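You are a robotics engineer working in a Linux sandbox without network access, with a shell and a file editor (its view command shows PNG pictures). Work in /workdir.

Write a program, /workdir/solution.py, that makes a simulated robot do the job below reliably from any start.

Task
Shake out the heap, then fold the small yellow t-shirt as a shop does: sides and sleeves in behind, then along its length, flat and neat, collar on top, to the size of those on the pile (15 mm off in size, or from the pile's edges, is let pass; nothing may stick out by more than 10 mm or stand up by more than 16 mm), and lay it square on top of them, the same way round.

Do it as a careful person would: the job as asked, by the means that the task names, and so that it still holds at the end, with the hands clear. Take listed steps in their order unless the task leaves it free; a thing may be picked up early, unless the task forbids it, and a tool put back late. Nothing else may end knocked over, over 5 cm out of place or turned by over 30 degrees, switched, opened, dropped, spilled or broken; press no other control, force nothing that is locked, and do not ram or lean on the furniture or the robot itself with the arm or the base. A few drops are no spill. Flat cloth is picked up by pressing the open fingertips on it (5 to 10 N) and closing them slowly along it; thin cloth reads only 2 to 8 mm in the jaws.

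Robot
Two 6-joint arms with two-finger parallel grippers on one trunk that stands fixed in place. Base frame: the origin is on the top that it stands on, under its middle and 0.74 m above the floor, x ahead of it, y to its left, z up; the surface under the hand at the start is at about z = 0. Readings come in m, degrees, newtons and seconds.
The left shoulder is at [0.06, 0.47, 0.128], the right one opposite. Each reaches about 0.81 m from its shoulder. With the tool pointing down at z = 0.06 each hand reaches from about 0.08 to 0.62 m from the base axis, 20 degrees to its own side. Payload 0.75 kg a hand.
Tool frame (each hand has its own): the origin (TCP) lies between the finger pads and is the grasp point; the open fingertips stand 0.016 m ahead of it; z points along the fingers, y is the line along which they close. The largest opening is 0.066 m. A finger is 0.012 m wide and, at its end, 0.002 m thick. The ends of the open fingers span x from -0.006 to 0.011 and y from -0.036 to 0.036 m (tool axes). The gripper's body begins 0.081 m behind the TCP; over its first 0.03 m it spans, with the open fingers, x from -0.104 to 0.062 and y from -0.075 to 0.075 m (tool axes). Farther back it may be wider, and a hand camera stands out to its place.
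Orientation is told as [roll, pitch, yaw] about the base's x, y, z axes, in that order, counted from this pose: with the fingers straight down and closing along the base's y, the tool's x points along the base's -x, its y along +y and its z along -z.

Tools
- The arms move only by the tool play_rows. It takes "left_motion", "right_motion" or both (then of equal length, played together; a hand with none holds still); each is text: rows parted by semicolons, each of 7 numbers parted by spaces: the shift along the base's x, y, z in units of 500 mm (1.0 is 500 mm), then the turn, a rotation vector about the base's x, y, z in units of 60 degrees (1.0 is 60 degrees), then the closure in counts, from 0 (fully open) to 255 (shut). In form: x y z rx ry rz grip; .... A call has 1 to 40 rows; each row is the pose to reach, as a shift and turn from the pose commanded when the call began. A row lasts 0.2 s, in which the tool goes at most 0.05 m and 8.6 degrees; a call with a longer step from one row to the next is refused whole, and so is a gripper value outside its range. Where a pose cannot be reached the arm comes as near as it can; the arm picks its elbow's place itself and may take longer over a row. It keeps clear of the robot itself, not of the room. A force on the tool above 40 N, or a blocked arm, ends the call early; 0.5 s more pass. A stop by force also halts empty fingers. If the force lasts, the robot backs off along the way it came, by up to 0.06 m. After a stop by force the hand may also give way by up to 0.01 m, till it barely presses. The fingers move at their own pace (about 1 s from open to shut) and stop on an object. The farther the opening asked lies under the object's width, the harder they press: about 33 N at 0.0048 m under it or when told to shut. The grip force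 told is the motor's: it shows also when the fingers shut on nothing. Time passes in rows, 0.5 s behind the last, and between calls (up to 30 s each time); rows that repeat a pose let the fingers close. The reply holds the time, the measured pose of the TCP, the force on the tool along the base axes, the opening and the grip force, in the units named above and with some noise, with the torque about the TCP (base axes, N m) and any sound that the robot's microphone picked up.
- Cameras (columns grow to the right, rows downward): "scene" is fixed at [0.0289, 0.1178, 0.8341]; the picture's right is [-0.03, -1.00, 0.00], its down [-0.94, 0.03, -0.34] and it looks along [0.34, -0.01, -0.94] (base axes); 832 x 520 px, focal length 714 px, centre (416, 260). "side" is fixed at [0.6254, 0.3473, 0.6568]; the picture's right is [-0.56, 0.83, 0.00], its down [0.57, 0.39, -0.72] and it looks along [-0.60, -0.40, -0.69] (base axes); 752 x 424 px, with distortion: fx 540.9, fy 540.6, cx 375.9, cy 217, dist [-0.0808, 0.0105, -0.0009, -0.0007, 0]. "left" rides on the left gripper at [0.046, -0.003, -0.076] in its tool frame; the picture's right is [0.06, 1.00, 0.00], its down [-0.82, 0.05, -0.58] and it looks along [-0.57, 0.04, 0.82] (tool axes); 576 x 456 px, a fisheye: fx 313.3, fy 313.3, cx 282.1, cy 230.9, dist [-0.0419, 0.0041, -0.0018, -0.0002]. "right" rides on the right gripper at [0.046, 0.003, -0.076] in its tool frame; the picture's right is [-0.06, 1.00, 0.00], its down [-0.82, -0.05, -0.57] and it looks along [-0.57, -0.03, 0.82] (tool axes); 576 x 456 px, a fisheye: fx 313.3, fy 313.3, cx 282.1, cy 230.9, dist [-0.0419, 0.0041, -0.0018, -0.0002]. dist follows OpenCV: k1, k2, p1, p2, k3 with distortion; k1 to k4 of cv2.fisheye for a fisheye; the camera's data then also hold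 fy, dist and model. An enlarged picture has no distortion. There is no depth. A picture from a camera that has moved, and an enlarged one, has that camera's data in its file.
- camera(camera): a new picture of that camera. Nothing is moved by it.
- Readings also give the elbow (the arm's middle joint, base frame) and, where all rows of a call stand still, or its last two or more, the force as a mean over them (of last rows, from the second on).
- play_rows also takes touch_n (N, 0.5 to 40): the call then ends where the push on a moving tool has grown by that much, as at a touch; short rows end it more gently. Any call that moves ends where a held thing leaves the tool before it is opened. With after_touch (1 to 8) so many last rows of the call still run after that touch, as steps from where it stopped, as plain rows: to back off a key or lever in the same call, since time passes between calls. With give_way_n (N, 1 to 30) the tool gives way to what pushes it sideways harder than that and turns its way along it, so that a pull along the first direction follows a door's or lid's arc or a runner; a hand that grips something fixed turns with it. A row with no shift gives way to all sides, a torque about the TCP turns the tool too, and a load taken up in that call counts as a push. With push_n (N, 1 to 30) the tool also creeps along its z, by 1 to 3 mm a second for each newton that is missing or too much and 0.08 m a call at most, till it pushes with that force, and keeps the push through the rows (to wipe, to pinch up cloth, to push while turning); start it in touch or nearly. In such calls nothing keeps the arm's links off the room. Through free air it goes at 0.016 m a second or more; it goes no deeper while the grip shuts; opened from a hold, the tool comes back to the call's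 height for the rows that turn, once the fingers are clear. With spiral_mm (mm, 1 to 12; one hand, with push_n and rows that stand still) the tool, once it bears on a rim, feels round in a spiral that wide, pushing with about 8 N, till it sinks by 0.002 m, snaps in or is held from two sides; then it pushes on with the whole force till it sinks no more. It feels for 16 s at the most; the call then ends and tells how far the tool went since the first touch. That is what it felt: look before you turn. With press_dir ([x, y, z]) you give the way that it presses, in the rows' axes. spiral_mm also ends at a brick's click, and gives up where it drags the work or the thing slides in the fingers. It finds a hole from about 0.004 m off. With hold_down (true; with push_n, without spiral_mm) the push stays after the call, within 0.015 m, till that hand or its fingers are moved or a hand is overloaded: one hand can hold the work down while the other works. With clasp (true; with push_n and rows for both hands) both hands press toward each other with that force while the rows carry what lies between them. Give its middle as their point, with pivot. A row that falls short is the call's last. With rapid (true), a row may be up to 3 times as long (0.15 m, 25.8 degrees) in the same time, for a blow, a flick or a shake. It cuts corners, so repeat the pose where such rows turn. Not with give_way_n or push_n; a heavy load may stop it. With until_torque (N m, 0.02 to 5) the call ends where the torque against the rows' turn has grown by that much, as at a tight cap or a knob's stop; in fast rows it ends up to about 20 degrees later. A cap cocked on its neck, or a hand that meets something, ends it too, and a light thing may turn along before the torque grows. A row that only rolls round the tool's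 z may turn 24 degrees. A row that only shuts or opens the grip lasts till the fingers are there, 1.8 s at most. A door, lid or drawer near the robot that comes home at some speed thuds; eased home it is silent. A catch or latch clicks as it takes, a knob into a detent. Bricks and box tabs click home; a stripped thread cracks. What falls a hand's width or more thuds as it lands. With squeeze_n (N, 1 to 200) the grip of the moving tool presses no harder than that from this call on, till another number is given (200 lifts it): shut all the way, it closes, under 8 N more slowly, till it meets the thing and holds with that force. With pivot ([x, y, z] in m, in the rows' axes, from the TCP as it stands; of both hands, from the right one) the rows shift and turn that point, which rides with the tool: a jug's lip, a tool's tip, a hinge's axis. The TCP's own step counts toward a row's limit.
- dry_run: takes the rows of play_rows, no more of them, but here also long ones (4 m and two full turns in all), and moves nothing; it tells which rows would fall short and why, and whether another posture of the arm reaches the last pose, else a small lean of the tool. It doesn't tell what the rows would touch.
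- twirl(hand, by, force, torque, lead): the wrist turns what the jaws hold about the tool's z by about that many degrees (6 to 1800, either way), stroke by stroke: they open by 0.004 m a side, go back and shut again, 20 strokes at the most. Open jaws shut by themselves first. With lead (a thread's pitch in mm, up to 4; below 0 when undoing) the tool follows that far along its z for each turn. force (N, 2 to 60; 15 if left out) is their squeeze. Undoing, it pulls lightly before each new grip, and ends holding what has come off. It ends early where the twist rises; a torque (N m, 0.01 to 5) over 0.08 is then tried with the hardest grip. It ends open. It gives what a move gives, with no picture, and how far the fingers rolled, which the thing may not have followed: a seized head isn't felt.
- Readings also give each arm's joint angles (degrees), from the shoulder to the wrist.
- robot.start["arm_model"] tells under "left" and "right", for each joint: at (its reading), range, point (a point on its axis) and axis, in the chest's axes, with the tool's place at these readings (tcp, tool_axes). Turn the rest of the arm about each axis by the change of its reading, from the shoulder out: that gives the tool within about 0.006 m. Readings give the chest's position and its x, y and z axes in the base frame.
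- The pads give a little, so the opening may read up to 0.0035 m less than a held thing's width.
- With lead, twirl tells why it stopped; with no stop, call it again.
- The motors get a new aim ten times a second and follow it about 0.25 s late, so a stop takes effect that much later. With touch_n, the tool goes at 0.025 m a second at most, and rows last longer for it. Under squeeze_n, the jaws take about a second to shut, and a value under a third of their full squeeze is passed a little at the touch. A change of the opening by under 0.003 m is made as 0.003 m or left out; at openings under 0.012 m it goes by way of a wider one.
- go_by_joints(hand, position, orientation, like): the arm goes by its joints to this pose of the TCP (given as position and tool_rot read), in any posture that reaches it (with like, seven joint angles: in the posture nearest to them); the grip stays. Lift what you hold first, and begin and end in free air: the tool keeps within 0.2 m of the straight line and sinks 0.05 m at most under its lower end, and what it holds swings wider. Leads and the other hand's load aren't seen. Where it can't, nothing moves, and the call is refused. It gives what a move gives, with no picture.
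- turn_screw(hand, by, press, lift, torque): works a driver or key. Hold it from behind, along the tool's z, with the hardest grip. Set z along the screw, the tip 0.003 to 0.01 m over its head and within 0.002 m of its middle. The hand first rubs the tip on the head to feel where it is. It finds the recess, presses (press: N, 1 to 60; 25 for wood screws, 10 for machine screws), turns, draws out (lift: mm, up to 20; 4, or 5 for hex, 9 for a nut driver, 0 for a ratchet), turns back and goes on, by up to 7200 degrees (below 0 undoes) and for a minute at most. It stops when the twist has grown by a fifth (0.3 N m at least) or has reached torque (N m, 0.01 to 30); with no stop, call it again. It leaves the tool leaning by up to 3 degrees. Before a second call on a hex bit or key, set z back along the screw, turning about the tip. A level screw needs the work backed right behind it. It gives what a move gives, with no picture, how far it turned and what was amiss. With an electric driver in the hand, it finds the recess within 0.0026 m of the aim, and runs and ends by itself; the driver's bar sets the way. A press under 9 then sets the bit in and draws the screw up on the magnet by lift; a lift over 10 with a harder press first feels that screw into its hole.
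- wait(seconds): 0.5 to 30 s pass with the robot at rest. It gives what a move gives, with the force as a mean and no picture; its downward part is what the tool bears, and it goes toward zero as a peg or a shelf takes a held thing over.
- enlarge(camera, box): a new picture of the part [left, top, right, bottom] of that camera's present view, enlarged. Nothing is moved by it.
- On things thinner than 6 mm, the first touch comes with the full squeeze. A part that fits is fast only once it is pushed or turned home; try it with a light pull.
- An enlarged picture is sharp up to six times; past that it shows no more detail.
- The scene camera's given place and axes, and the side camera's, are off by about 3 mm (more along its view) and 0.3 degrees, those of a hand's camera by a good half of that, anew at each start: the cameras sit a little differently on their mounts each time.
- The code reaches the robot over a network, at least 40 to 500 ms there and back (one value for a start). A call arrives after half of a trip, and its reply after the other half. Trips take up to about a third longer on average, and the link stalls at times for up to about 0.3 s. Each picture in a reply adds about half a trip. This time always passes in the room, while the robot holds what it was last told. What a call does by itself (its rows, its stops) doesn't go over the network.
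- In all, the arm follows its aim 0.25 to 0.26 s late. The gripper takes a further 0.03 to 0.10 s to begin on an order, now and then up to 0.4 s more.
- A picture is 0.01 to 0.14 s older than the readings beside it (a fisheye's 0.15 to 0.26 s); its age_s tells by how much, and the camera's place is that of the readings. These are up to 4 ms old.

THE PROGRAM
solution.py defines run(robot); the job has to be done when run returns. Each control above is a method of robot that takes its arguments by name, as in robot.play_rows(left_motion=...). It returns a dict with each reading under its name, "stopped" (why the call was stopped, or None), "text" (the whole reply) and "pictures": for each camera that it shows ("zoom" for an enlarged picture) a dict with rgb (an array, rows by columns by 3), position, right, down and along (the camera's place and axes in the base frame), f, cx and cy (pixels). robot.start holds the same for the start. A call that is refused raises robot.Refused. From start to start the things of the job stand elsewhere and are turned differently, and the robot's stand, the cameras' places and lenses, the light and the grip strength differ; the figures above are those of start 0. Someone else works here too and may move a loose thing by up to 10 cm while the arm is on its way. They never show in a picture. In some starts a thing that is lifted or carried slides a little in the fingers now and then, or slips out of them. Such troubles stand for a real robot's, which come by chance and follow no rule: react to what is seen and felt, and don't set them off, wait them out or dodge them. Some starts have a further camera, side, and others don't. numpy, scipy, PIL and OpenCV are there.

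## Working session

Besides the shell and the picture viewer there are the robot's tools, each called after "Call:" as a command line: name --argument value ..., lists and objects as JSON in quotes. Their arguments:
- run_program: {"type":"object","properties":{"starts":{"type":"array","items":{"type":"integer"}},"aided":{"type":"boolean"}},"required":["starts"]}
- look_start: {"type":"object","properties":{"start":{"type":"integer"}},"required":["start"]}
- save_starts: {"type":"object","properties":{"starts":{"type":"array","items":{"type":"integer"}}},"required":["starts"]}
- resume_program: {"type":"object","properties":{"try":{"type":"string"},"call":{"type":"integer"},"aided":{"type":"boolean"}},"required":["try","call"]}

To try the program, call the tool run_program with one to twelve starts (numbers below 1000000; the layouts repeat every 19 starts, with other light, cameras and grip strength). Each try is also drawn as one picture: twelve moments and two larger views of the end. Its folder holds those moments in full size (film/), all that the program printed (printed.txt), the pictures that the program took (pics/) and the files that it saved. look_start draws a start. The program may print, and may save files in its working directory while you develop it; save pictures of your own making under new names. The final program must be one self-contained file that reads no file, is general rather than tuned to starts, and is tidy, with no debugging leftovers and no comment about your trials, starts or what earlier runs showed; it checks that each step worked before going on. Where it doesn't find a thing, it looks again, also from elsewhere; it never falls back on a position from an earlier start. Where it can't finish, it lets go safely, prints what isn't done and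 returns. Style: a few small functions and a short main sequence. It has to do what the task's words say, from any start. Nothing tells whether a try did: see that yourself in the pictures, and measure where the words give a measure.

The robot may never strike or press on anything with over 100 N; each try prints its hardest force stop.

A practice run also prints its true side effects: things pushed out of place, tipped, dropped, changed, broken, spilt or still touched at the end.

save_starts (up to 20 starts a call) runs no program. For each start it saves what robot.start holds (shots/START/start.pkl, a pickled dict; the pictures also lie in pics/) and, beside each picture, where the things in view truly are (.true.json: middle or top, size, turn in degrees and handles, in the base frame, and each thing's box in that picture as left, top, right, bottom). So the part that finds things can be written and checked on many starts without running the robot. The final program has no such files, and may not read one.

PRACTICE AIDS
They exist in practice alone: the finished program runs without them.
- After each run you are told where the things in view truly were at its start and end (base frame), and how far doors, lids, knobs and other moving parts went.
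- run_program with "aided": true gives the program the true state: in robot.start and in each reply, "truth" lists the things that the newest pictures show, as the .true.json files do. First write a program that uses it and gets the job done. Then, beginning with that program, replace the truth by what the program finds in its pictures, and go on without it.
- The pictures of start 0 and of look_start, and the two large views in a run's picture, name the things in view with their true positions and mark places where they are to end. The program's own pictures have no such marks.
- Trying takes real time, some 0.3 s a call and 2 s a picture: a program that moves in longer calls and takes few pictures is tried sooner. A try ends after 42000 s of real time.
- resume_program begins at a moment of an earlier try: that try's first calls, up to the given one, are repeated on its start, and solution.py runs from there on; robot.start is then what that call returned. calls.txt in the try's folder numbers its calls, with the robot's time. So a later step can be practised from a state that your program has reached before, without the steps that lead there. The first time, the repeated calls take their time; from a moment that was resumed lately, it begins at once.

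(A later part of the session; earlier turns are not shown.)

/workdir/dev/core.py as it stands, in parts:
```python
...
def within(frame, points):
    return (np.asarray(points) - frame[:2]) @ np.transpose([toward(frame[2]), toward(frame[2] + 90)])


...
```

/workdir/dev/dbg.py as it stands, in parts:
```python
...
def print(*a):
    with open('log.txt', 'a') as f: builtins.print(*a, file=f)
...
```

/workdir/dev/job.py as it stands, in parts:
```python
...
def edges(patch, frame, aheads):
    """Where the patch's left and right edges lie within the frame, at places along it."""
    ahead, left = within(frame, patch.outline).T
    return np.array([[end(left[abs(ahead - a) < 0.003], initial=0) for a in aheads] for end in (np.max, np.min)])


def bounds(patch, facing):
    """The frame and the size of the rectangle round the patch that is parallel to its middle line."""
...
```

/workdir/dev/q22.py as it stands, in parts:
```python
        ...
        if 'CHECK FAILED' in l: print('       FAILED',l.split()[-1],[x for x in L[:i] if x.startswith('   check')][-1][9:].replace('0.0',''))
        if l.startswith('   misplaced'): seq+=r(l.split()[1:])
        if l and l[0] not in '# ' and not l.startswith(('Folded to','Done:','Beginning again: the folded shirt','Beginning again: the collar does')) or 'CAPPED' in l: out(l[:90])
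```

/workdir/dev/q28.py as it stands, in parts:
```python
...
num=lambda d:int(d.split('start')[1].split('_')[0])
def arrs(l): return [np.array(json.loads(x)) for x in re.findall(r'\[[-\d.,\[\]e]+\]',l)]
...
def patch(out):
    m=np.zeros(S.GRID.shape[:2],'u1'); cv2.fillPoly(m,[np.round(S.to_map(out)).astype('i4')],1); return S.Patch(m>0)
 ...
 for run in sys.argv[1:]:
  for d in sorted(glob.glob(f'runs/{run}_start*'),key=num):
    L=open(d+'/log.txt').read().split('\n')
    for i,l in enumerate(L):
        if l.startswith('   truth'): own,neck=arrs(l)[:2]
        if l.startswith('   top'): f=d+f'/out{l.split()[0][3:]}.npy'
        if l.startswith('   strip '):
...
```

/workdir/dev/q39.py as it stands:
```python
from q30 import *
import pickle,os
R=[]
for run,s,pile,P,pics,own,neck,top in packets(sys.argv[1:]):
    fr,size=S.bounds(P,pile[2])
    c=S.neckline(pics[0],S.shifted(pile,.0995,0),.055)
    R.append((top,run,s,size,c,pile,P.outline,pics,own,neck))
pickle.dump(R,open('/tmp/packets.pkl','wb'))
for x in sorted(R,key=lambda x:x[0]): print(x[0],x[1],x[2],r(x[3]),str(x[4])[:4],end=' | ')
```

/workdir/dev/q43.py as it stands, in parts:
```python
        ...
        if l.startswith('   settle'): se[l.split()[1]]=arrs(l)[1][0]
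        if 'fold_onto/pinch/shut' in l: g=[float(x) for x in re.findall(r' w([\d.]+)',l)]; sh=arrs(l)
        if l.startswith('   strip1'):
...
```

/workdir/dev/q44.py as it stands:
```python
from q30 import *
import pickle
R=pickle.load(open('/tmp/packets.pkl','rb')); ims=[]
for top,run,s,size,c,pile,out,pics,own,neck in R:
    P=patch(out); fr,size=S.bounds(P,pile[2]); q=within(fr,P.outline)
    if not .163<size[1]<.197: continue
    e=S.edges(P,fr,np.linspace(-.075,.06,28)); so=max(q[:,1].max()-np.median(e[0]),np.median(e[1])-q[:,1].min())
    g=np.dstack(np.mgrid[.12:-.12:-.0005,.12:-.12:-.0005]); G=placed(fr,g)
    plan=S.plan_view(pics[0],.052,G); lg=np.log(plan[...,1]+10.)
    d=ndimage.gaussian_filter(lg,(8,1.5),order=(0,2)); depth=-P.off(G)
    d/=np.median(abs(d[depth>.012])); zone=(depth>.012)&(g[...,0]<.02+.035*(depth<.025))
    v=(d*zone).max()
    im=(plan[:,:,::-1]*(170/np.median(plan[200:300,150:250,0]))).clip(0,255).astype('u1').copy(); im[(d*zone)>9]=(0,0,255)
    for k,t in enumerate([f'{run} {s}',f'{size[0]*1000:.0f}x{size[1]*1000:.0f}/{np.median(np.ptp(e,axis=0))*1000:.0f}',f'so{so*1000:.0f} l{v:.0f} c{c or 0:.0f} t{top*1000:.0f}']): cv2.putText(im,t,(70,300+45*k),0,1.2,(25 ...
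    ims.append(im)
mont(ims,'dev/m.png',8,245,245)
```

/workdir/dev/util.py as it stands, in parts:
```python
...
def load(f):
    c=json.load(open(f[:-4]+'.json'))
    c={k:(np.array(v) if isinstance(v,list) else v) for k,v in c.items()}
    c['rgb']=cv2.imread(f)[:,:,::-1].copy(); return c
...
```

Call:
run_program --starts '[3987,5835,1983,6782,7042,7180,6897,5701,6103,6237,6371,2084]' --aided true

```text
start 3987: the program ran to its end; ended at 910 s after 366 calls; force stops 0; side effects: none; picture: runs/032_start3987/film.png
truly, at the start (base frame, m): small yellow t-shirt middle [0.346, 0.108, 0.025], its own corners (two of the hem, then the upper outer ends) [[0.316, 0.096, 0.001], [0.286, 0.022, 0.002], [0.274, 0.07, 0.005], [0.394, 0.146, 0.008]], the middle of its top edge [0.237, 0.109, 0.002], 25% lying open; lens fluid bottle middle [0.345, -0.217, 0.037], turned -90.0 degrees; white dropper nozzle middle [0.275, -0.217, 0.014], turned 90.0 degrees; blue dropper cap middle [0.21, -0.217, 0.01], turned 90.0 degrees; folded green t-shirt middle [0.434, 0.466, 0.03], turned -114.0 degrees; folded orange t-shirt middle [0.437, 0.467, 0.01], turned -117.0 degrees; green tray middle [0.515, -0.31, 0.011], turned -90.0 degrees; red cloth middle [0.301, -0.399, 0.017], its own corners [[0.217, -0.335, 0.01], [0.269, -0.381, 0.001], [0.283, -0.527, 0.001], [0.404, -0.385, 0.001]], 29% lying open
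truly, at the end (base frame, m): small yellow t-shirt middle [0.441, 0.469, 0.052], its own corners (two of the hem, then the upper outer ends) [[0.554, 0.454, 0.053], [0.508, 0.393, 0.051], [0.507, 0.439, 0.047], [0.443, 0.437, 0.06]], the middle of its top edge [0.527, 0.442, 0.049], 28% lying open; blue dropper cap middle [0.21, -0.217, 0.01], turned 90.0 degrees; white dropper nozzle middle [0.275, -0.217, 0.014], turned 90.0 degrees; red cloth middle [0.301, -0.399, 0.017], its own corners [[0.217, -0.335, 0.01], [0.269, -0.381, 0.001], [0.283, -0.527, 0.001], [0.404, -0.385, 0.001]], 29% lying open; lens fluid bottle middle [0.345, -0.217, 0.037], turned -90.0 degrees; green tray middle [0.515, -0.31, 0.011], turned -90.0 degrees; folded green t-shirt middle [0.442, 0.471, 0.03], turned -120.0 degrees

start 5835: the program ran to its end; ended at 859 s after 356 calls; force stops 0; side effects: none; picture: runs/032_start5835/film.png
truly, at the start (base frame, m): small yellow t-shirt middle [0.345, 0.106, 0.023], its own corners (two of the hem, then the upper outer ends) [[0.421, 0.055, 0.002], [0.414, 0.147, 0.014], [0.37, 0.206, 0.01], [0.296, 0.01, 0.001]], the middle of its top edge [0.294, 0.205, 0.013], 24% lying open; lens fluid bottle middle [0.345, -0.217, 0.037], turned -90.0 degrees; white dropper nozzle middle [0.275, -0.217, 0.014], turned 90.0 degrees; blue dropper cap middle [0.21, -0.217, 0.01], turned 90.0 degrees; folded green t-shirt middle [0.373, 0.451, 0.03], turned -103.0 degrees; folded orange t-shirt middle [0.377, 0.454, 0.01], turned -105.0 degrees; green tray middle [0.515, -0.31, 0.011], turned -90.0 degrees; red cloth middle [0.301, -0.399, 0.017], its own corners [[0.217, -0.335, 0.01], [0.269, -0.381, 0.001], [0.283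, -0.527, 0.001], [0.403, -0.385, 0.001]], 29% lying open
truly, at the end (base frame, m): small yellow t-shirt middle [0.353, 0.455, 0.052], its own corners (two of the hem, then the upper outer ends) [[0.445, 0.496, 0.046], [0.441, 0.421, 0.047], [0.42, 0.449, 0.056], [0.387, 0.405, 0.06]], the middle of its top edge [0.447, 0.463, 0.043], 26% lying open; blue dropper cap middle [0.21, -0.217, 0.01], turned 90.0 degrees; white dropper nozzle middle [0.275, -0.217, 0.014], turned 90.0 degrees; red cloth middle [0.301, -0.399, 0.017], its own corners [[0.217, -0.335, 0.01], [0.269, -0.381, 0.001], [0.283, -0.527, 0.001], [0.403, -0.385, 0.001]], 29% lying open; lens fluid bottle middle [0.345, -0.217, 0.037], turned -90.0 degrees; folded green t-shirt middle [0.354, 0.456, 0.03], turned -95.0 degrees; green tray middle [0.515, -0.31, 0.011], turned -90.0 degrees; folded orange t-shirt middle [0.356, 0.46, 0.01], turned -97.0 degrees

start 1983: the program ran to its end; ended at 888 s after 388 calls; force stops 0; side effects: none; picture: runs/032_start1983/film.png
truly, at the start (base frame, m): small yellow t-shirt middle [0.337, 0.096, 0.023], its own corners (two of the hem, then the upper outer ends) [[0.302, 0.012, 0.002], [0.391, 0.035, 0.015], [0.441, 0.091, 0.01], [0.234, 0.125, 0.001]], the middle of its top edge [0.426, 0.164, 0.013], 24% lying open; lens fluid bottle middle [0.345, -0.217, 0.037], turned -90.0 degrees; white dropper nozzle middle [0.275, -0.217, 0.014], turned 90.0 degrees; blue dropper cap middle [0.21, -0.217, 0.01], turned 90.0 degrees; folded green t-shirt middle [0.415, 0.385, 0.03], turned -104.0 degrees; folded orange t-shirt middle [0.42, 0.389, 0.01], turned -106.0 degrees; green tray middle [0.515, -0.31, 0.011], turned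 -90.0 degrees
truly, at the end (base frame, m): small yellow t-shirt middle [0.42, 0.382, 0.052], its own corners (two of the hem, then the upper outer ends) [[0.545, 0.411, 0.05], [0.497, 0.337, 0.048], [0.486, 0.374, 0.046], [0.457, 0.355, 0.058]], the middle of its top edge [0.497, 0.33, 0.05], 27% lying open; blue dropper cap middle [0.21, -0.217, 0.01], turned 90.0 degrees; white dropper nozzle middle [0.275, -0.217, 0.014], turned 90.0 degrees; lens fluid bottle middle [0.345, -0.217, 0.037], turned -90.0 degrees; red cloth middle [0.301, -0.399, 0.017], its own corners [[0.217, -0.335, 0.01], [0.269, -0.381, 0.001], [0.283, -0.527, 0.001], [0.404, -0.385, 0.001]], 29% lying open; folded green t-shirt middle [0.423, 0.385, 0.03], turned -111.0 degrees; green tray middle [0.515, -0.31, 0.011], turned -90.0 degrees; folded orange t-shirt middle [0.423, 0.387, 0.01], turned -112.0 degrees

start 6782: the program ran to its end; ended at 1050 s after 458 calls; force stops 0; side effects: none; picture: runs/032_start6782/film.png
truly, at the start (base frame, m): small yellow t-shirt middle [0.342, 0.096, 0.025], its own corners (two of the hem, then the upper outer ends) [[0.32, 0.119, 0.001], [0.24, 0.121, 0.002], [0.28, 0.15, 0.005], [0.394, 0.065, 0.008]], the middle of its top edge [0.303, 0.197, 0.002], 25% lying open; folded green t-shirt middle [0.339, 0.39, 0.03], turned -105.0 degrees; lens fluid bottle middle [0.345, -0.217, 0.037], turned -90.0 degrees; folded orange t-shirt middle [0.343, 0.393, 0.01], turned -107.0 degrees; white dropper nozzle middle [0.275, -0.217, 0.014], turned 90.0 degrees; blue dropper cap middle [0.21, -0.217, 0.01], turned 90.0 degrees; green tray middle [0.515, -0.31, 0.011], turned -90.0 degrees; red cloth middle [0.301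, -0.399, 0.017], its own corners [[0.217, -0.335, 0.01], [0.269, -0.381, 0.001], [0.283, -0.527, 0.001], [0.403, -0.385, 0.001]], 29% lying open
truly, at the end (base frame, m): small yellow t-shirt middle [0.329, 0.396, 0.052], its own corners (two of the hem, then the upper outer ends) [[0.446, 0.416, 0.057], [0.399, 0.344, 0.049], [0.336, 0.336, 0.061], [0.375, 0.371, 0.058]], the middle of its top edge [0.409, 0.346, 0.046], 27% lying open; blue dropper cap middle [0.21, -0.217, 0.01], turned 90.0 degrees; white dropper nozzle middle [0.275, -0.217, 0.014], turned 90.0 degrees; lens fluid bottle middle [0.345, -0.217, 0.037], turned -90.0 degrees; red cloth middle [0.301, -0.399, 0.017], its own corners [[0.217, -0.335, 0.01], [0.269, -0.381, 0.001], [0.283, -0.527, 0.001], [0.403, -0.385, 0.001]], 29% lying open; folded green t-shirt middle [0.338, 0.393, 0.03], turned -111.0 degrees; folded orange t-shirt middle [0.34, 0.393, 0.01], turned -112.0 degrees; green tray middle [0.515, -0.31, 0.011], turned -90.0 degrees

start 7042: the program ran to its end; ended at 1055 s after 392 calls; force stops 0; side effects: none; picture: runs/032_start7042/film.png
truly, at the start (base frame, m): small yellow t-shirt middle [0.329, 0.098, 0.023], its own corners (two of the hem, then the upper outer ends) [[0.239, 0.079, 0.002], [0.31, 0.019, 0.014], [0.383, 0.01, 0.01], [0.294, 0.199, 0.001]], the middle of its top edge [0.435, 0.064, 0.013], 24% lying open; folded green t-shirt middle [0.322, 0.454, 0.03], turned -95.0 degrees; folded orange t-shirt middle [0.327, 0.458, 0.01], turned -97.0 degrees; lens fluid bottle middle [0.345, -0.217, 0.037], turned -90.0 degrees; white dropper nozzle middle [0.275, -0.217, 0.014], turned 90.0 degrees; blue dropper cap middle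 [0.21, -0.217, 0.01], turned 90.0 degrees; green tray middle [0.515, -0.31, 0.011], turned -90.0 degrees; red cloth middle [0.301, -0.399, 0.017], its own corners [[0.217, -0.335, 0.01], [0.269, -0.381, 0.001], [0.283, -0.527, 0.001], [0.404, -0.385, 0.001]], 29% lying open
truly, at the end (base frame, m): small yellow t-shirt middle [0.456, 0.067, 0.005], its own corners (two of the hem, then the upper outer ends) [[0.421, 0.034, 0.002], [0.536, -0.166, 0.002], [0.266, -0.049, 0.009], [0.53, 0.231, 0.014]], the middle of its top edge [0.338, 0.177, 0.003], 73% lying open; folded green t-shirt middle [0.323, 0.442, 0.03], turned -96.0 degrees; folded orange t-shirt middle [0.328, 0.447, 0.01], turned -98.0 degrees; blue dropper cap middle [0.21, -0.217, 0.01], turned 90.0 degrees; white dropper nozzle middle [0.275, -0.217, 0.014], turned 90.0 degrees; red cloth middle [0.301, -0.399, 0.017], its own corners [[0.217, -0.335, 0.01], [0.269, -0.381, 0.001], [0.283, -0.527, 0.001], [0.404, -0.385, 0.001]], 29% lying open; lens fluid bottle middle [0.345, -0.217, 0.037], turned -90.0 degrees; green tray middle [0.515, -0.31, 0.011], turned -90.0 degrees; nylon glide ring middle [0.12, -0.645, 0.006], turned 90.0 degrees

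start 7180: the program ran to its end; ended at 1018 s after 445 calls; force stops 0; side effects: none; picture: runs/032_start7180/film.png
truly, at the start (base frame, m): small yellow t-shirt middle [0.326, 0.099, 0.025], its own corners (two of the hem, then the upper outer ends) [[0.35, 0.119, 0.001], [0.359, 0.199, 0.002], [0.384, 0.156, 0.005], [0.29, 0.05, 0.008]], the middle of its top edge [0.43, 0.129, 0.002], 25% lying open; lens fluid bottle middle [0.345, -0.217, 0.037], turned -90.0 degrees; white dropper nozzle middle [0.275, -0.217, 0.014], turned 90.0 degrees; blue dropper cap middle [0.21, -0.217, 0.01], turned 90.0 degrees; folded green t-shirt middle [0.347, 0.374, 0.03], turned -67.0 degrees; folded orange t-shirt middle [0.349, 0.385, 0.01], turned -70.0 degrees; green tray middle [0.515, -0.31, 0.011], turned -90.0 degrees
truly, at the end (base frame, m): small yellow t-shirt middle [0.435, 0.052, 0.005], its own corners (two of the hem, then the upper outer ends) [[0.251, 0.195, 0.002], [0.263, -0.091, 0.002], [0.519, -0.159, 0.016], [0.528, 0.27, 0.003]], the middle of its top edge [0.435, 0.052, 0.009], 71% lying open; blue dropper cap middle [0.21, -0.217, 0.01], turned 90.0 degrees; folded green t-shirt middle [0.35, 0.368, 0.03], turned -74.0 degrees; white dropper nozzle middle [0.275, -0.217, 0.014], turned 90.0 degrees; folded orange t-shirt middle [0.352, 0.378, 0.01], turned -77.0 degrees; red cloth middle [0.301, -0.399, 0.017], its own corners [[0.217, -0.335, 0.01], [0.269, -0.381, 0.001], [0.283, -0.527, 0.001], [0.404, -0.385, 0.001]], 29% lying open; lens fluid bottle middle [0.345, -0.217, 0.037], turned -90.0 degrees; green tray middle [0.515, -0.31, 0.011], turned -90.0 degrees

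start 6897: the program ran to its end; ended at 738 s after 333 calls; force stops 0; side effects: none; picture: runs/032_start6897/film.png
truly, at the start (base frame, m): small yellow t-shirt middle [0.334, 0.095, 0.023], its own corners (two of the hem, then the upper outer ends) [[0.269, 0.032, 0.002], [0.36, 0.019, 0.014], [0.426, 0.051, 0.01], [0.25, 0.163, 0.001]], the middle of its top edge [0.441, 0.124, 0.013], 24% lying open; folded green t-shirt middle [0.339, 0.412, 0.03], turned -125.0 degrees; folded orange t-shirt middle [0.34, 0.416, 0.01], turned -128.0 degrees; lens fluid bottle middle [0.345, -0.217, 0.037], turned -90.0 degrees; white dropper nozzle middle [0.275, -0.217, 0.014], turned 90.0 degrees; blue dropper cap middle [0.21, -0.217, 0.01], turned 90.0 degrees; green tray middle [0.515, -0.31, 0.011], turned -90.0 degrees; red cloth middle [0.301, -0.399, 0.017], its own corners [[0.217, -0.335, 0.01], [0.269, -0.381, 0.001], [0.283, -0.527, 0.001], [0.404, -0.385, 0.001]], 29% lying open
truly, at the end (base frame, m): small yellow t-shirt middle [0.34, 0.413, 0.053], its own corners (two of the hem, then the upper outer ends) [[0.448, 0.405, 0.049], [0.402, 0.352, 0.049], [0.401, 0.394, 0.05], [0.388, 0.376, 0.054]], the middle of its top edge [0.414, 0.353, 0.045], 27% lying open; blue dropper cap middle [0.21, -0.217, 0.01], turned 90.0 degrees; white dropper nozzle middle [0.275, -0.217, 0.014], turned 90.0 degrees; red cloth middle [0.301, -0.399, 0.017], its own corners [[0.217, -0.335, 0.01], [0.269, -0.381, 0.001], [0.283, -0.527, 0.001], [0.404, -0.385, 0.001]], 29% lying open; lens fluid bottle middle [0.345, -0.217, 0.037], turned -90.0 degrees; folded green t-shirt middle [0.346, 0.411, 0.03], turned -117.0 degrees; folded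 orange t-shirt middle [0.346, 0.41, 0.01], turned -118.0 degrees; green tray middle [0.515, -0.31, 0.011], turned -90.0 degrees; nylon glide ring middle [0.12, -0.645, 0.006], turned 90.0 degrees

start 5701: the program ran to its end; ended at 1202 s after 514 calls; force stops 0; side effects: none; picture: runs/032_start5701/film.png
truly, at the start (base frame, m): small yellow t-shirt middle [0.339, 0.095, 0.025], its own corners (two of the hem, then the upper outer ends) [[0.325, 0.123, 0.001], [0.249, 0.149, 0.002], [0.296, 0.164, 0.005], [0.379, 0.049, 0.008]], the middle of its top edge [0.332, 0.203, 0.002], 25% lying open; lens fluid bottle middle [0.345, -0.217, 0.037], turned -90.0 degrees; folded green t-shirt middle [0.355, 0.475, 0.03], turned -114.0 degrees; white dropper nozzle middle [0.275, -0.217, 0.014], turned 90.0 degrees; blue dropper cap middle [0.21, -0.217, 0.01], turned 90.0 degrees; folded orange t-shirt middle [0.358, 0.477, 0.01], turned -116.0 degrees; green tray middle [0.515, -0.31, 0.011], turned -90.0 degrees; red cloth middle [0.301, -0.399, 0.017], its own corners [[0.217, -0.335, 0.01], [0.269, -0.381, 0.001], [0.283, -0.527, 0.001], [0.404, -0.385, 0.001]], 29% lying open
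truly, at the end (base frame, m): small yellow t-shirt middle [0.345, 0.491, 0.054], its own corners (two of the hem, then the upper outer ends) [[0.424, 0.464, 0.044], [0.434, 0.493, 0.05], [0.423, 0.508, 0.058], [0.386, 0.465, 0.064]], the middle of its top edge [0.425, 0.434, 0.048], 26% lying open; blue dropper cap middle [0.21, -0.217, 0.01], turned 90.0 degrees; white dropper nozzle middle [0.275, -0.217, 0.014], turned 90.0 degrees; red cloth middle [0.301, -0.399, 0.017], its own corners [[0.217, -0.335, 0.01], [0.269, -0.381, 0.001], [0.283, -0.527, 0.001], [0.404, -0.385, 0.001]], 29% lying open; lens fluid bottle middle [0.345, -0.217, 0.037], turned -90.0 degrees; green tray middle [0.515, -0.31, 0.011], turned -90.0 degrees; folded green t-shirt middle [0.354, 0.491, 0.03], turned -120.0 degrees; folded orange t-shirt middle [0.352, 0.487, 0.01], turned -120.0 degrees

start 6103: the program ran to its end; ended at 335 s after 148 calls; force stops 0; side effects: none; picture: runs/032_start6103/film.png
truly, at the start (base frame, m): small yellow t-shirt middle [0.331, 0.096, 0.023], its own corners (two of the hem, then the upper outer ends) [[0.251, 0.052, 0.002], [0.336, 0.016, 0.015], [0.409, 0.028, 0.01], [0.268, 0.183, 0.001]], the middle of its top edge [0.443, 0.095, 0.013], 24% lying open; lens fluid bottle middle [0.345, -0.217, 0.037], turned -90.0 degrees; white dropper nozzle middle [0.275, -0.217, 0.014], turned 90.0 degrees; blue dropper cap middle [0.21, -0.217, 0.01], turned 90.0 degrees; folded green t-shirt middle [0.398, 0.423, 0.03], turned -64.0 degrees; folded orange t-shirt middle [0.399, 0.433, 0.01], turned -67.0 degrees; green tray middle [0.515, -0.31, 0.011], turned -90.0 degrees; red cloth middle [0.301, -0.399, 0.017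], its own corners [[0.217, -0.335, 0.01], [0.269, -0.381, 0.001], [0.283, -0.527, 0.001], [0.403, -0.385, 0.001]], 29% lying open
truly, at the end (base frame, m): small yellow t-shirt middle [0.387, 0.428, 0.052], its own corners (two of the hem, then the upper outer ends) [[0.455, 0.5, 0.052], [0.465, 0.462, 0.052], [0.439, 0.437, 0.054], [0.429, 0.443, 0.058]], the middle of its top edge [0.481, 0.451, 0.051], 27% lying open; blue dropper cap middle [0.21, -0.217, 0.01], turned 90.0 degrees; white dropper nozzle middle [0.275, -0.217, 0.014], turned 90.0 degrees; red cloth middle [0.301, -0.399, 0.017], its own corners [[0.217, -0.335, 0.01], [0.269, -0.381, 0.001], [0.283, -0.527, 0.001], [0.403, -0.385, 0.001]], 29% lying open; lens fluid bottle middle [0.345, -0.217, 0.037], turned -90.0 degrees; folded green t-shirt middle [0.392, 0.429, 0.03], turned -67.0 degrees; green tray middle [0.515, -0.31, 0.011], turned -90.0 degrees; folded orange t-shirt middle [0.391, 0.436, 0.01], turned -70.0 degrees; nylon glide ring middle [0.12, -0.645, 0.006], turned 90.0 degrees

start 6237: the program ran to its end; ended at 952 s after 405 calls; force stops 0; side effects: none; picture: runs/032_start6237/film.png
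truly, at the start (base frame, m): small yellow t-shirt middle [0.337, 0.094, 0.025], its own corners (two of the hem, then the upper outer ends) [[0.328, 0.124, 0.001], [0.258, 0.164, 0.002], [0.307, 0.17, 0.005], [0.368, 0.042, 0.008]], the middle of its top edge [0.35, 0.201, 0.002], 25% lying open; lens fluid bottle middle [0.345, -0.217, 0.037], turned -90.0 degrees; white dropper nozzle middle [0.275, -0.217, 0.014], turned 90.0 degrees; blue dropper cap middle [0.21, -0.217, 0.01], turned 90.0 degrees; folded green t-shirt middle [0.328, 0.386, 0.03], turned -65.0 degrees; folded orange t-shirt middle [0.33, 0.396, 0.01], turned -68.0 degrees; green tray middle [0.515, -0.31, 0.011], turned -90.0 degrees; red cloth middle [0.301, -0.399, 0.017], its own corners [[0.217, -0.335, 0.01], [0.269, -0.381, 0.001], [0.283, -0.527, 0.001], [0.403, -0.385, 0.001]], 29% lying open
truly, at the end (base frame, m): small yellow t-shirt middle [0.304, 0.379, 0.053], its own corners (two of the hem, then the upper outer ends) [[0.368, 0.469, 0.045], [0.394, 0.351, 0.051], [0.331, 0.439, 0.054], [0.327, 0.355, 0.059]], the middle of its top edge [0.391, 0.421, 0.042], 27% lying open; blue dropper cap middle [0.21, -0.217, 0.01], turned 90.0 degrees; white dropper nozzle middle [0.275, -0.217, 0.014], turned 90.0 degrees; red cloth middle [0.301, -0.399, 0.017], its own corners [[0.217, -0.335, 0.01], [0.269, -0.381, 0.001], [0.283, -0.527, 0.001], [0.403, -0.385, 0.001]], 29% lying open; lens fluid bottle middle [0.345, -0.217, 0.037], turned -90.0 degrees; folded green t-shirt middle [0.311, 0.381, 0.03], turned -68.0 degrees; folded orange t-shirt middle [0.311, 0.389, 0.01], turned -70.0 degrees; green tray middle [0.515, -0.31, 0.011], turned -90.0 degrees

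start 6371: the program ran to its end; ended at 966 s after 442 calls; force stops 0; side effects: none; picture: runs/032_start6371/film.png
truly, at the start (base frame, m): small yellow t-shirt middle [0.329, 0.113, 0.023], its own corners (two of the hem, then the upper outer ends) [[0.326, 0.204, 0.002], [0.255, 0.145, 0.014], [0.233, 0.075, 0.01], [0.435, 0.129, 0.001]], the middle of its top edge [0.277, 0.014, 0.013], 24% lying open; lens fluid bottle middle [0.345, -0.217, 0.037], turned -90.0 degrees; white dropper nozzle middle [0.275, -0.217, 0.014], turned 90.0 degrees; folded green t-shirt middle [0.3, 0.453, 0.03], turned -102.0 degrees; blue dropper cap middle [0.21, -0.217, 0.01], turned 90.0 degrees; folded orange t-shirt middle [0.305, 0.457, 0.01], turned -105.0 degrees; green tray middle [0.515, -0.31, 0.011], turned -90.0 degrees; red cloth middle [0.301, -0.399, 0.017], its own corners [[0.217, -0.335, 0.01], [0.269, -0.381, 0.001], [0.283, -0.527, 0.001], [0.404, -0.385, 0.001]], 29% lying open
truly, at the end (base frame, m): small yellow t-shirt middle [0.293, 0.435, 0.053], its own corners (two of the hem, then the upper outer ends) [[0.4, 0.434, 0.048], [0.363, 0.377, 0.042], [0.37, 0.444, 0.054], [0.338, 0.392, 0.055]], the middle of its top edge [0.393, 0.454, 0.055], 27% lying open; blue dropper cap middle [0.21, -0.217, 0.01], turned 90.0 degrees; white dropper nozzle middle [0.275, -0.217, 0.014], turned 90.0 degrees; red cloth middle [0.301, -0.399, 0.017], its own corners [[0.217, -0.335, 0.01], [0.269, -0.381, 0.001], [0.283, -0.527, 0.001], [0.404, -0.385, 0.001]], 29% lying open; lens fluid bottle middle [0.345, -0.217, 0.037], turned -90.0 degrees; folded green t-shirt middle [0.294, 0.443, 0.03], turned -101.0 degrees; folded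 orange t-shirt middle [0.298, 0.444, 0.01], turned -103.0 degrees; green tray middle [0.515, -0.31, 0.011], turned -90.0 degrees

start 2084: the program ran to its end; ended at 338 s after 158 calls; force stops 0; side effects: none; picture: runs/032_start2084/film.png
truly, at the start (base frame, m): small yellow t-shirt middle [0.325, 0.111, 0.025], its own corners (two of the hem, then the upper outer ends) [[0.354, 0.097, 0.001], [0.43, 0.124, 0.002], [0.402, 0.083, 0.005], [0.266, 0.122, 0.008]], the middle of its top edge [0.397, 0.03, 0.002], 25% lying open; folded green t-shirt middle [0.416, 0.441, 0.03], turned -122.0 degrees; folded orange t-shirt middle [0.417, 0.446, 0.01], turned -124.0 degrees; lens fluid bottle middle [0.345, -0.217, 0.037], turned -90.0 degrees; white dropper nozzle middle [0.275, -0.217, 0.014], turned 90.0 degrees; blue dropper cap middle [0.21, -0.217, 0.01], turned 90.0 degrees; red cloth middle [0.301, -0.399, 0.017], its own corners [[0.217, -0.335, 0.01], [0.269, -0.381, 0.001], [0.283, -0.527, 0.001], [0.403, -0.385, 0.001]], 29% lying open; green tray middle [0.515, -0.31, 0.011], turned -90.0 degrees
truly, at the end (base frame, m): small yellow t-shirt middle [0.412, 0.457, 0.053], its own corners (two of the hem, then the upper outer ends) [[0.494, 0.401, 0.046], [0.473, 0.4, 0.051], [0.473, 0.404, 0.054], [0.415, 0.409, 0.064]], the middle of its top edge [0.492, 0.408, 0.051], 26% lying open; blue dropper cap middle [0.21, -0.217, 0.01], turned 90.0 degrees; white dropper nozzle middle [0.275, -0.217, 0.014], turned 90.0 degrees; red cloth middle [0.301, -0.399, 0.017], its own corners [[0.217, -0.335, 0.01], [0.269, -0.381, 0.001], [0.283, -0.527, 0.001], [0.403, -0.385, 0.001]], 29% lying open; lens fluid bottle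 middle [0.345, -0.217, 0.037], turned -90.0 degrees; green tray middle [0.515, -0.31, 0.011], turned -90.0 degrees; folded green t-shirt middle [0.415, 0.457, 0.03], turned -131.0 degrees; folded orange t-shirt middle [0.413, 0.458, 0.01], turned -132.0 degrees
```

```bash
cd /workdir; python3 dev/q22.py 032 | sed -e 's/ own \[[-0-9,]*\]//' -e 's/FACE True True//' -e 's/Beginning again: the sides are not folded in/REJ/' -e 's/ lo \[.*\] w / w /' -e 's/strip [0-9.]* /strip /' | tr -s ' ' | awk '{printf "%s%s", ($0 ~ /strip|==/ ? "\n" : " |"), $0}' ; python3 dev/q39.py 032 >/dev/null; sed -i 's/    if not .163<size\[1\]<.197: continue//' dev/q44.py; python3 dev/q44.py
```

```text
== 1983 [0] | 106s 04 
 170s 06 strip 0.02 -1.0 76.0 [395,176] [139,158,176] w [165,158,151,143,151] neck 14 | 170s 06 REJ evenly. | 279s 11 
 349s 13 strip 0.004 10.765 72.799 [395,152] [128,137,151] w [126,135,141,148,152] neck -11 | 481s 20 [98,-99,85][99,-104,90][105,-97,95] packet [204,201] w [195,174,160] neck [95,-24] hem [[102,88],[94,-32]] top 0.074 | FAILED pile [05,21] [[05,15],[01,06]] [2,1] -0.731 | 644s 29 
 709s 31 strip -0.018 12.246 73.397 [392,151] [135,140,148] w [134,137,144,148,150] neck -23 | 841s 38 [88,-90,98][104,-102,85][105,-98,89] packet [204,191] w [191,167,149] neck [91,-26] hem [[107,66],[89,-20]] top 0.072 | FAILED pile [05,11] [[04,05],[04,06]] [12,14] -1.687
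== 2084 [0] | 78s 03 
 147s 05 strip 0.004 -1.0 76.0 [390,146] [127,138,146] w [145,137,135,133,126] neck 4 | 297s 13 [115,-87,69][105,-77,79][104,-78,80][103,-84,83] packet [207,180] w [179,163,142] neck [86,16] hem [[92,13],[78,-2]] top 0.074
== 3987 [0] | 85s 03 
 153s 05 strip 0.022 -1.0 76.0 [399,159] [129,149,159] w [153,147,148,145,127] neck 21 | 153s 05 REJ evenly. | 264s 10 FACE False False | 343s 13 
 408s 15 strip -0.008 11.941 75.319 [406,140] [120,134,136] w [133,131,136,134,118] neck 17 | 408s 15 REJ evenly. | 596s 23 FACE False False | 677s 26 
 745s 28 strip -0.0 8.978 77.664 [408,150] [133,139,146] w [149,139,139,137,132] neck 5 | 859s 33 [104,-97,90] packet [205,195] w [192,177,156] neck [80,17] hem [[97,41],[87,-35]] top 0.076 | FAILED pile [06,14] [[05,07],[01,07]] [07,12] -59
== 5701 [0] | 125s 05 
 195s 07 strip 0.02 -1.0 76.0 [388,167] [144,152,156] w [148,154,153,146,159] neck 8 | 195s 07 REJ evenly. | 461s 19 FACE False False | 544s 22 
 610s 24 strip 0.006 10.765 74.48 [391,162] [127,151,160] w [156,155,144,138,126] neck -8 | 731s 30 [121,-79,95][107,-88,88] packet [206,189] w [176,178,152] neck [93,2] hem [[87,16],[82,-6]] top 0.075 | FAILED pile [07,09] [[07,11],[08,-02]] [07,09] 8.543 | 891s 39 FACE False False | 973s 42 
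 1034s 44 strip -0.004 12.987 73.319 [395,158] [125,146,156] w [153,150,140,136,122] neck -17 | 1164s 51 [116,-76,84][106,-81,82][104,-87,80] packet [205,180] w [167,171,139] neck [95,-15] hem [[79,10],[74,40]] top 0.075 | FAILED smooth [07,] [[05,01],[07,-02]] [08,07] 4.112
== 5835 [0] | 79s 03 
 147s 05 strip 0.008 -1.0 76.0 [391,160] [129,141,160] w [154,137,138,141,128] neck 11 | 268s 11 [96,-114,82][101,-104,93] packet [206,198] w [198,169,151] neck [93,30] hem [[96,29],[87,-41]] top 0.073 | FAILED pile [07,18] [[,07],[05,11]] [12,2] -1.625 | 487s 22 FACE False False | 568s 25 
 636s 27 strip 0.01 3.706 76.18 [396,159] [137,146,155] w [157,147,145,143,134] neck 9 | 764s 33 [109,-86,94][103,-95,94] packet [209,192] w [191,164,152] neck [90,24] hem [[90,49],[90,-23]] top 0.072 | FAILED pile [1,12] [[05,1],[08,02]] [11,18] 2.042
== 6103 [0] | 111s 04 
 179s 06 strip -0.0 -1.0 76.0 [410,161] [141,146,154] w [142,144,150,153,150] neck 3 | 285s 11 [106,-88,92] packet [205,181] w [181,173,158] neck [87,-20] hem [[82,36],[76,-3]] top 0.069
== 6237 [0] | 156s 06 FACE False False | 231s 09  | 264s 10 Beginning again: the first side is not folded straight. | 370s 15 FACE False False | 453s 18 
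 513s 20 strip 0.038 -1.0 76.0 [395,163] [139,147,161] w [156,149,142,143,140] neck 28 | 513s 20 REJ evenly. | 664s 27 FACE False False | 742s 30 
 805s 32 strip 0.008 13.706 76.147 [396,151] [138,141,146] w [137,140,144,143,144] neck -3 | 908s 37 [106,-97,88] packet [209,190] w [186,174,153] neck [90,10] hem [[87,63],[67,-55]] top 0.072 | FAILED smooth [1,09] [[05,04],[04,05]] [07,11] -1.517
== 6371 [0] | 167s 07 
 231s 09 strip 0.018 -1.0 76.0 [389,148] [122,139,148] w [147,141,133,126,119] neck 28 | 343s 15 [112,-82,74][105,-87,80] packet [205,172] w [171,153,140] neck [103,35] hem [[95,-30],[91,-39]] top 0.077 | FAILED top [06,-08] [[07,-07],[-02,-02]] [09,11] -2.029 | 498s 24 FACE False False | 572s 27 
 635s 29 strip -0.002 9.588 79.419 [388,171] [145,160,168] w [160,161,158,151,147] neck 1 | 635s 29 REJ evenly. | 755s 35 
 818s 37 strip -0.0 8.847 77.617 [390,144] [134,137,140] w [139,138,136,138,139] neck 21 | 932s 43 [115,-73,92][110,-86,82] packet [209,177] w [176,168,148] neck [101,33] hem [[112,15],[85,-48]] top 0.072 | FAILED top [1,-03] [[06,01],[01,-03]] [06,04] 2.94
== 6782 [0] | 200s 08 FACE False False | 283s 11 
 350s 13 strip 0.026 -1.0 76.0 [400,166] [138,157,160] w [157,160,154,147,135] neck 18 | 350s 13 REJ evenly. | 507s 20 
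 574s 22 strip -0.01 13.706 73.064 [398,155] [128,147,152] w [138,151,144,139,123] neck -10 | 693s 28 [103,-96,81][110,-93,89] packet [231,200] w [198,187,162] neck [107,-31] hem [[8,-29],[21,-17]] top 0.082 | FAILED pile [31,2] [[11,07],[2,12]] [14,06] -0.305 | 847s 37 
 909s 39 strip -0.018 10.002 71.928 [391,163] [134,150,158] w [161,151,147,139,133] neck -13 | 1014s 44 [100,-100,92] packet [207,193] w [192,176,155] neck [84,-20] hem [[96,58],[75,-27]] top 0.072 | FAILED pile [08,13] [[-02,07],[13,06]] [1,11] -1.138
== 6897 [0] | 134s 05 FACE False False | 211s 08 
 275s 10 strip 0.016 -1.0 76.0 [388,164] [142,148,163] w [163,143,147,146,140] neck 17 | 386s 16 [105,-95,80][104,-92,83] packet [207,186] w [181,169,151] neck [87,25] hem [[94,16],[58,-16]] top 0.073 | FAILED pile [08,06] [[,03],[08,03]] [07,16] -4.601 | 540s 25 
 604s 27 strip -0.012 8.412 75.458 [389,153] [141,146,149] w [150,145,147,144,143] neck -11 | 705s 32 [108,-90,89] packet [209,183] w [183,170,154] neck [86,-19] hem [[92,42],[76,-26]] top 0.074
== 7042 [0] | 131s 04 
 206s 06 strip -0.02 -1.0 76.0 [389,168] [139,159,165] w [166,160,156,150,142] neck -22 | 206s 06 REJ evenly. | 324s 11 
 397s 13 strip -0.002 -12.765 72.6 [393,167] [141,148,166] w [160,149,142,145,144] neck -7 | 524s 18 [105,-90,86] packet [208,186] w [179,167,149] neck [82,-2] hem [[101,39],[73,-28]] top 0.078 | FAILED pile [09,06] [[06,04],[04,02]] [06,16] -1.703 | 703s 27 
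 776s 29 strip -0.002 -13.505 72.133 [388,190] [147,159,178] w [172,159,153,151,162] neck -2 | 776s 29 REJ evenly. | 890s 34 
 965s 36 strip -0.024 -14.046 70.807 [388,168] [129,155,167] w [168,160,147,138,129] neck -23 | 965s 36 REJ evenly. | 1054s 39 CAPPED
== 7180 [0] | 169s 07 FACE False False | 242s 10 
 300s 12 strip -0.012 -1.0 76.0 [390,157] [141,146,152] w [141,146,147,152,145] neck 5 | 410s 18 [109,-105,77][105,-96,89] packet [214,189] w [188,175,157] neck [84,-6] hem [[104,62],[68,-32]] top 0.069 | FAILED pile [15,09] [[06,04],[12,06]] [05,12] -1.792 | 569s 27 
 628s 29 strip -0.018 -8.059 75.617 [393,158] [121,148,157] w [155,152,140,137,129] neck -18 | 727s 34 [108,-84,88] packet [199,198] w [177,183,153] neck [91,-28] hem [[74,17],[92,-4]] top 0.076 | FAILED pile [,18] [[-01,14],[03,03]] [13,07] 1.282 | 1018s 48 CAPPED
```

View /workdir/dev/m.png

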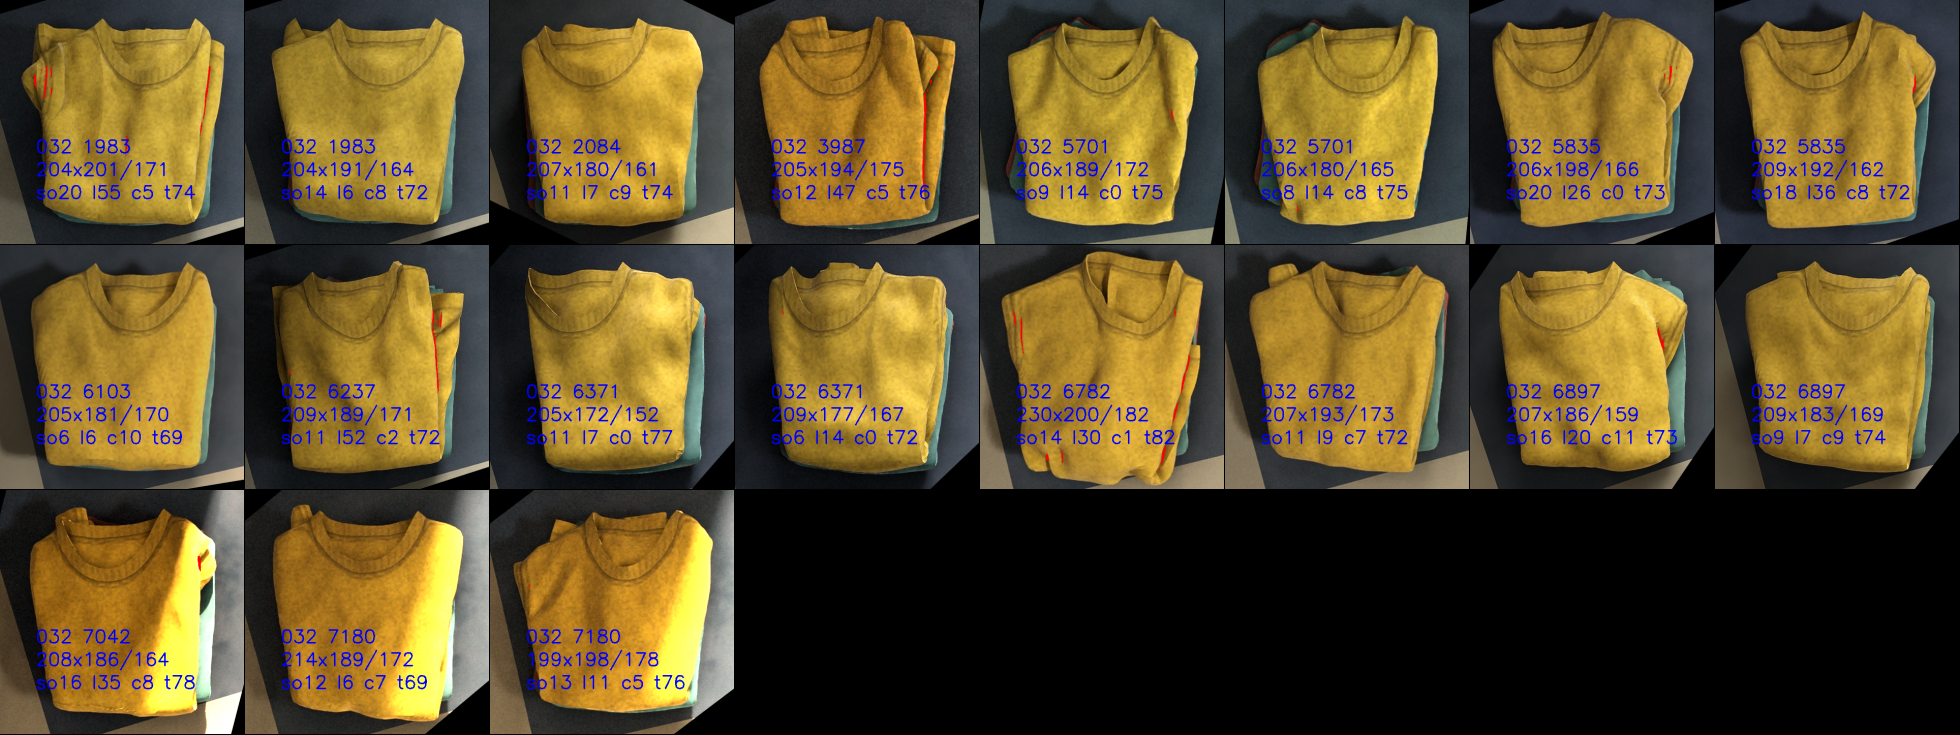

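```bash
cd /workdir; cat > dev/q45.py <<'E'
from q28 import *
import pickle
R=[]
for run in sys.argv[1:]:
  for d in sorted(glob.glob(f'runs/{run}_start*'),key=num):
    L=open(d+'/log.txt').read().split('\n'); lays=0; k=0
    for i,l in enumerate(L):
        if l.startswith('   truth'): own,neck=arrs(l)[:2]; top=float(l.split()[-1])
        if l.startswith('   top'): f=d+f'/out{l.split()[0][3:]}.npy'
        if l.startswith('   FACE'): flat=within(arrs(l)[0],np.vstack([own,neck])[:,:2])
        if 'fold_onto/pinch/shut' in l:
            gg=[float(x) for x in re.findall(r' w([\d.]+)',l)]
            if len(gg)==2: g=gg
        if l.startswith('   misplaced'): lays+=1
        if l.startswith('   strip1'):
            P=patch(np.load(f)); st,size=S.bounds(P,0); a=dict(flat=flat,n0=within(st,neck[:2]),o0=within(st,own[:,:2]),z0=own[:,2],e0=S.edges(P,st,[.15,.1,.05,0,-.16]),top0=top); lays=0
        if l.startswith('   packet '):
            P=patch(np.load(f)); pile=arrs(l)[-1]; fr,size=S.bounds(P,pile[2]); k+=1
            R.append(dict(a,run=run,s=num(d),k=k,g=g,lays=lays,n1=within(fr,neck[:2]),o1=within(fr,own[:,:2]),e1=S.edges(P,fr,[.055,.03,0,-.07]),size=size))
pickle.dump(R,open('/tmp/sides.pkl','wb'))
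E
python3 dev/q45.py 024 025 026 027 028 029 030 031 032; cat > dev/q46.py <<'E'
import pickle,numpy as np
R=pickle.load(open('/tmp/sides.pkl','rb')); rows=[]; runs=[]
names='d1 d0 reach0 reach1 tipA0 tipA1 flatspan mid0 grip lays side k W'.split()
for x in R:
    for j,s in enumerate((1,-1)):
        d0=s*(x['e0'][j,0]-x['n0'][1]); d1=max(s*(x['e1'][j,:2]-x['n1'][1]))
        rows.append([d1*1e3,d0*1e3,1e3*s*(x['e0'][j,1]-x['o0'][3-j,1]),1e3*s*(x['e1'][j,1]-x['o1'][3-j,1]),1e3*(x['o0'][3-j,0]-x['n0'][0]),1e3*(x['o1'][3-j,0]-x['n1'][0]),1e3*s*(x['flat'][3-j,1]-x['flat'][4,1]),1e3*np.ptp(x['e0'][:,3]),x['g'][j],x['lays'],s,x['k'],1e3*x['size'][1]]); runs.append(x['run'])
A=np.array(rows); runs=np.array(runs); np.set_printoptions(suppress=True,linewidth=200,precision=1)
print(names)
for r in sorted(set(runs)): print(r,(runs==r).sum()//2,A[runs==r].mean(0),A[runs==r].std(0)[[0,1,2,3,-1]])
for s in 1,-1: print(s,A[A[:,10]==s].mean(0))
print('corr d1',np.corrcoef(A.T)[0].round(2).tolist()); print('corr d1-d0',np.corrcoef(A[:,0]-A[:,1],A.T)[0,1:].round(2).tolist())
for cols in [1],[1,2],[1,2,4,6,7,8,9,10,11]:
    X=np.c_[A[:,cols]-A[:,cols].mean(0),np.ones(len(A))]; b=np.linalg.lstsq(X,A[:,0],rcond=None)[0]; res=A[:,0]-X@b; se=np.sqrt(np.diag(np.linalg.inv(X.T@X)))*res.std()
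    print([(names[c],round(v,2).item(),round(v/e,1).item()) for c,v,e in zip(cols,b,se)],res.std().round(1))
for lo in range(45,115,10):
    m=(A[:,1]>=lo)&(A[:,1]<lo+10); print(lo,m.sum(),np.sort(A[m,0]).round().astype(int))
E
python3 dev/q46.py
```

```text
['d1', 'd0', 'reach0', 'reach1', 'tipA0', 'tipA1', 'flatspan', 'mid0', 'grip', 'lays', 'side', 'k', 'W']
024 10 [ 87.8  76.1 108.5 113.8 -77.5 -54.  167.4 152.9   6.2   0.    0.    1.  178. ] [16.3 12.1 19.5 18.2  6.4]
025 6 [ 86.9  78.6 109.3 116.2 -76.  -50.2 162.3 153.7   6.7   2.    0.    1.  175.5] [12.5 10.7 16.1 18.9  8.4]
026 20 [ 96.1  78.3 102.2 107.6 -73.4 -45.3 163.8 156.5   6.5   1.8   0.    1.4 193.5] [24.4 19.3 18.9 24.4 11.3]
027 11 [ 94.9  78.6 103.6 113.1 -79.1 -46.6 164.  154.6   6.3   1.7   0.    1.  192.8] [25.6 15.1 19.5 21.4 12.8]
028 11 [ 87.2  72.5  95.  106.5 -79.3 -57.3 168.7 147.5   6.5   1.4   0.    1.  176.7] [18.2 11.1 21.4 18.4 14.7]
029 7 [ 88.7  78.  108.9 114.5 -71.3 -44.9 161.  150.2   6.4   1.4   0.    1.  178.1] [14.4 11.5  9.9 12.6 15.9]
030 12 [ 96.3  77.6 102.8 103.3 -76.7 -42.  169.9 154.3   6.1   4.    0.    1.  194.7] [22.6  8.1 23.  31.8 14.6]
031 6 [ 90.   75.1  89.7  94.5 -64.  -41.5 166.2 143.2   6.6   2.3   0.    1.  181.2] [23.7  8.4 28.4 37.4  9.7]
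032 19 [ 93.3  76.7 100.5 104.2 -63.4 -42.6 167.7 146.    6.2   1.9   0.    1.4 188.4] [24.1 15.5 22.5 26.2  7.9]
1 [ 93.8  78.1 103.1 113.5 -75.6 -52.7 174.4 151.4   6.2   1.9   1.    1.2 186.4]
-1 [ 90.8  75.7 101.1 102.  -70.5 -40.8 157.6 151.4   6.5   1.9  -1.    1.2 186.4]
corr d1 [1.0, 0.8, 0.13, -0.15, 0.25, 0.37, 0.12, 0.16, -0.23, 0.07, 0.07, 0.06, 0.3]
corr d1-d0 [0.78, 0.25, 0.07, -0.14, 0.15, 0.38, 0.0, 0.11, -0.13, 0.11, 0.02, 0.06, 0.34]
[('d0', 1.25, 19.0)] 13.3
[('d0', 1.24, 18.8), ('reach0', 0.02, 0.5)] 13.3
[('d0', 1.2, 16.9), ('reach0', 0.01, 0.1), ('tipA0', 0.09, 1.2), ('flatspan', -0.02, -0.6), ('mid0', 0.15, 1.2), ('grip', -1.04, -0.9), ('lays', 1.31, 1.6), ('side', 0.3, 0.3), ('k', 1.58, 0.6)] 13.0
45 9 [46 50 57 60 62 63 66 71 72]
55 27 [ 49  52  55  61  62  62  64  64  65  65  68  68  69  70  70  71  71  71  73  75  81  83  83  83  85  89 101]
65 55 [ 53  55  63  63  63  64  66  67  68  68  69  72  72  72  72  73  73  74  74  76  76  77  77  77  79  80  81  81  82  83  83  84  84  84  85  85  85  86  86  87  87  88  89  89  90  93  95  97  98
 100 102 103 104 121 163]
75 55 [ 69  78  78  79  83  84  84  85  87  87  87  88  88  88  89  89  90  91  91  92  92  92  93  93  93  94  94  95  95  96  97  97  98  99 101 101 102 103 104 105 106 106 107 109 113 113 114 117 119
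 121 123 124 125 125 132]
85 39 [ 85  86  86  87  90  91  92  92  93  95  95  96  99 102 102 102 103 104 104 105 106 107 107 109 110 110 110 111 111 113 114 115 115 118 119 124 127 132 138]
95 14 [107 110 115 116 117 122 123 124 125 133 138 140 150 154]
105 2 [124 127]
```

```bash
cd /workdir; cat dev/mont.py | head -20; R=runs/032_start; python3 dev/mont.py 6 320x310 ${R}5835/top{03,04,05}.jpg ${R}6371/top{07,08,09}.jpg ${R}6237/top{18,19,20}.jpg ${R}1983/top{29,30,31}.jpg ${R}6103/top{04,05,06}.jpg ${R}7042/top{34,35,36}.jpg ${R}6371/top{35,36,37}.jpg ${R}6897/top{08,09,10}.jpg
```

```text
import sys,cv2,numpy as np
def mont(files,out,cols=2,w=832,h=None):
    ims=[]
    for f in files:
        im=cv2.imread(f) if isinstance(f,str) else f
        hh=h or int(w*520/832)
        s=min(w/im.shape[1],hh/im.shape[0])
        im=cv2.resize(im,(int(im.shape[1]*s),int(im.shape[0]*s)),interpolation=cv2.INTER_AREA if s<1 else cv2.INTER_CUBIC)
        c=np.zeros((hh,w,3),np.uint8); c[:im.shape[0],:im.shape[1]]=im
        if isinstance(f,str): cv2.putText(c,f.replace('runs/','').replace('/pics','').replace('.png','').replace('.jpg','').replace('start','s'),(3,13),0,0.45,(0,255,0),1)
        ims.append(c)
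    while len(ims)%cols: ims.append(ims[0]*0)
    cv2.imwrite(out,np.vstack([np.hstack(ims[i:i+cols]) for i in range(0,len(ims),cols)]))
if __name__=='__main__':
    wh=sys.argv[2].split('x')
    mont(sys.argv[3:],'/workdir/dev/m.png',int(sys.argv[1]),int(wh[0]),int(wh[1]) if len(wh)>1 else None)
```

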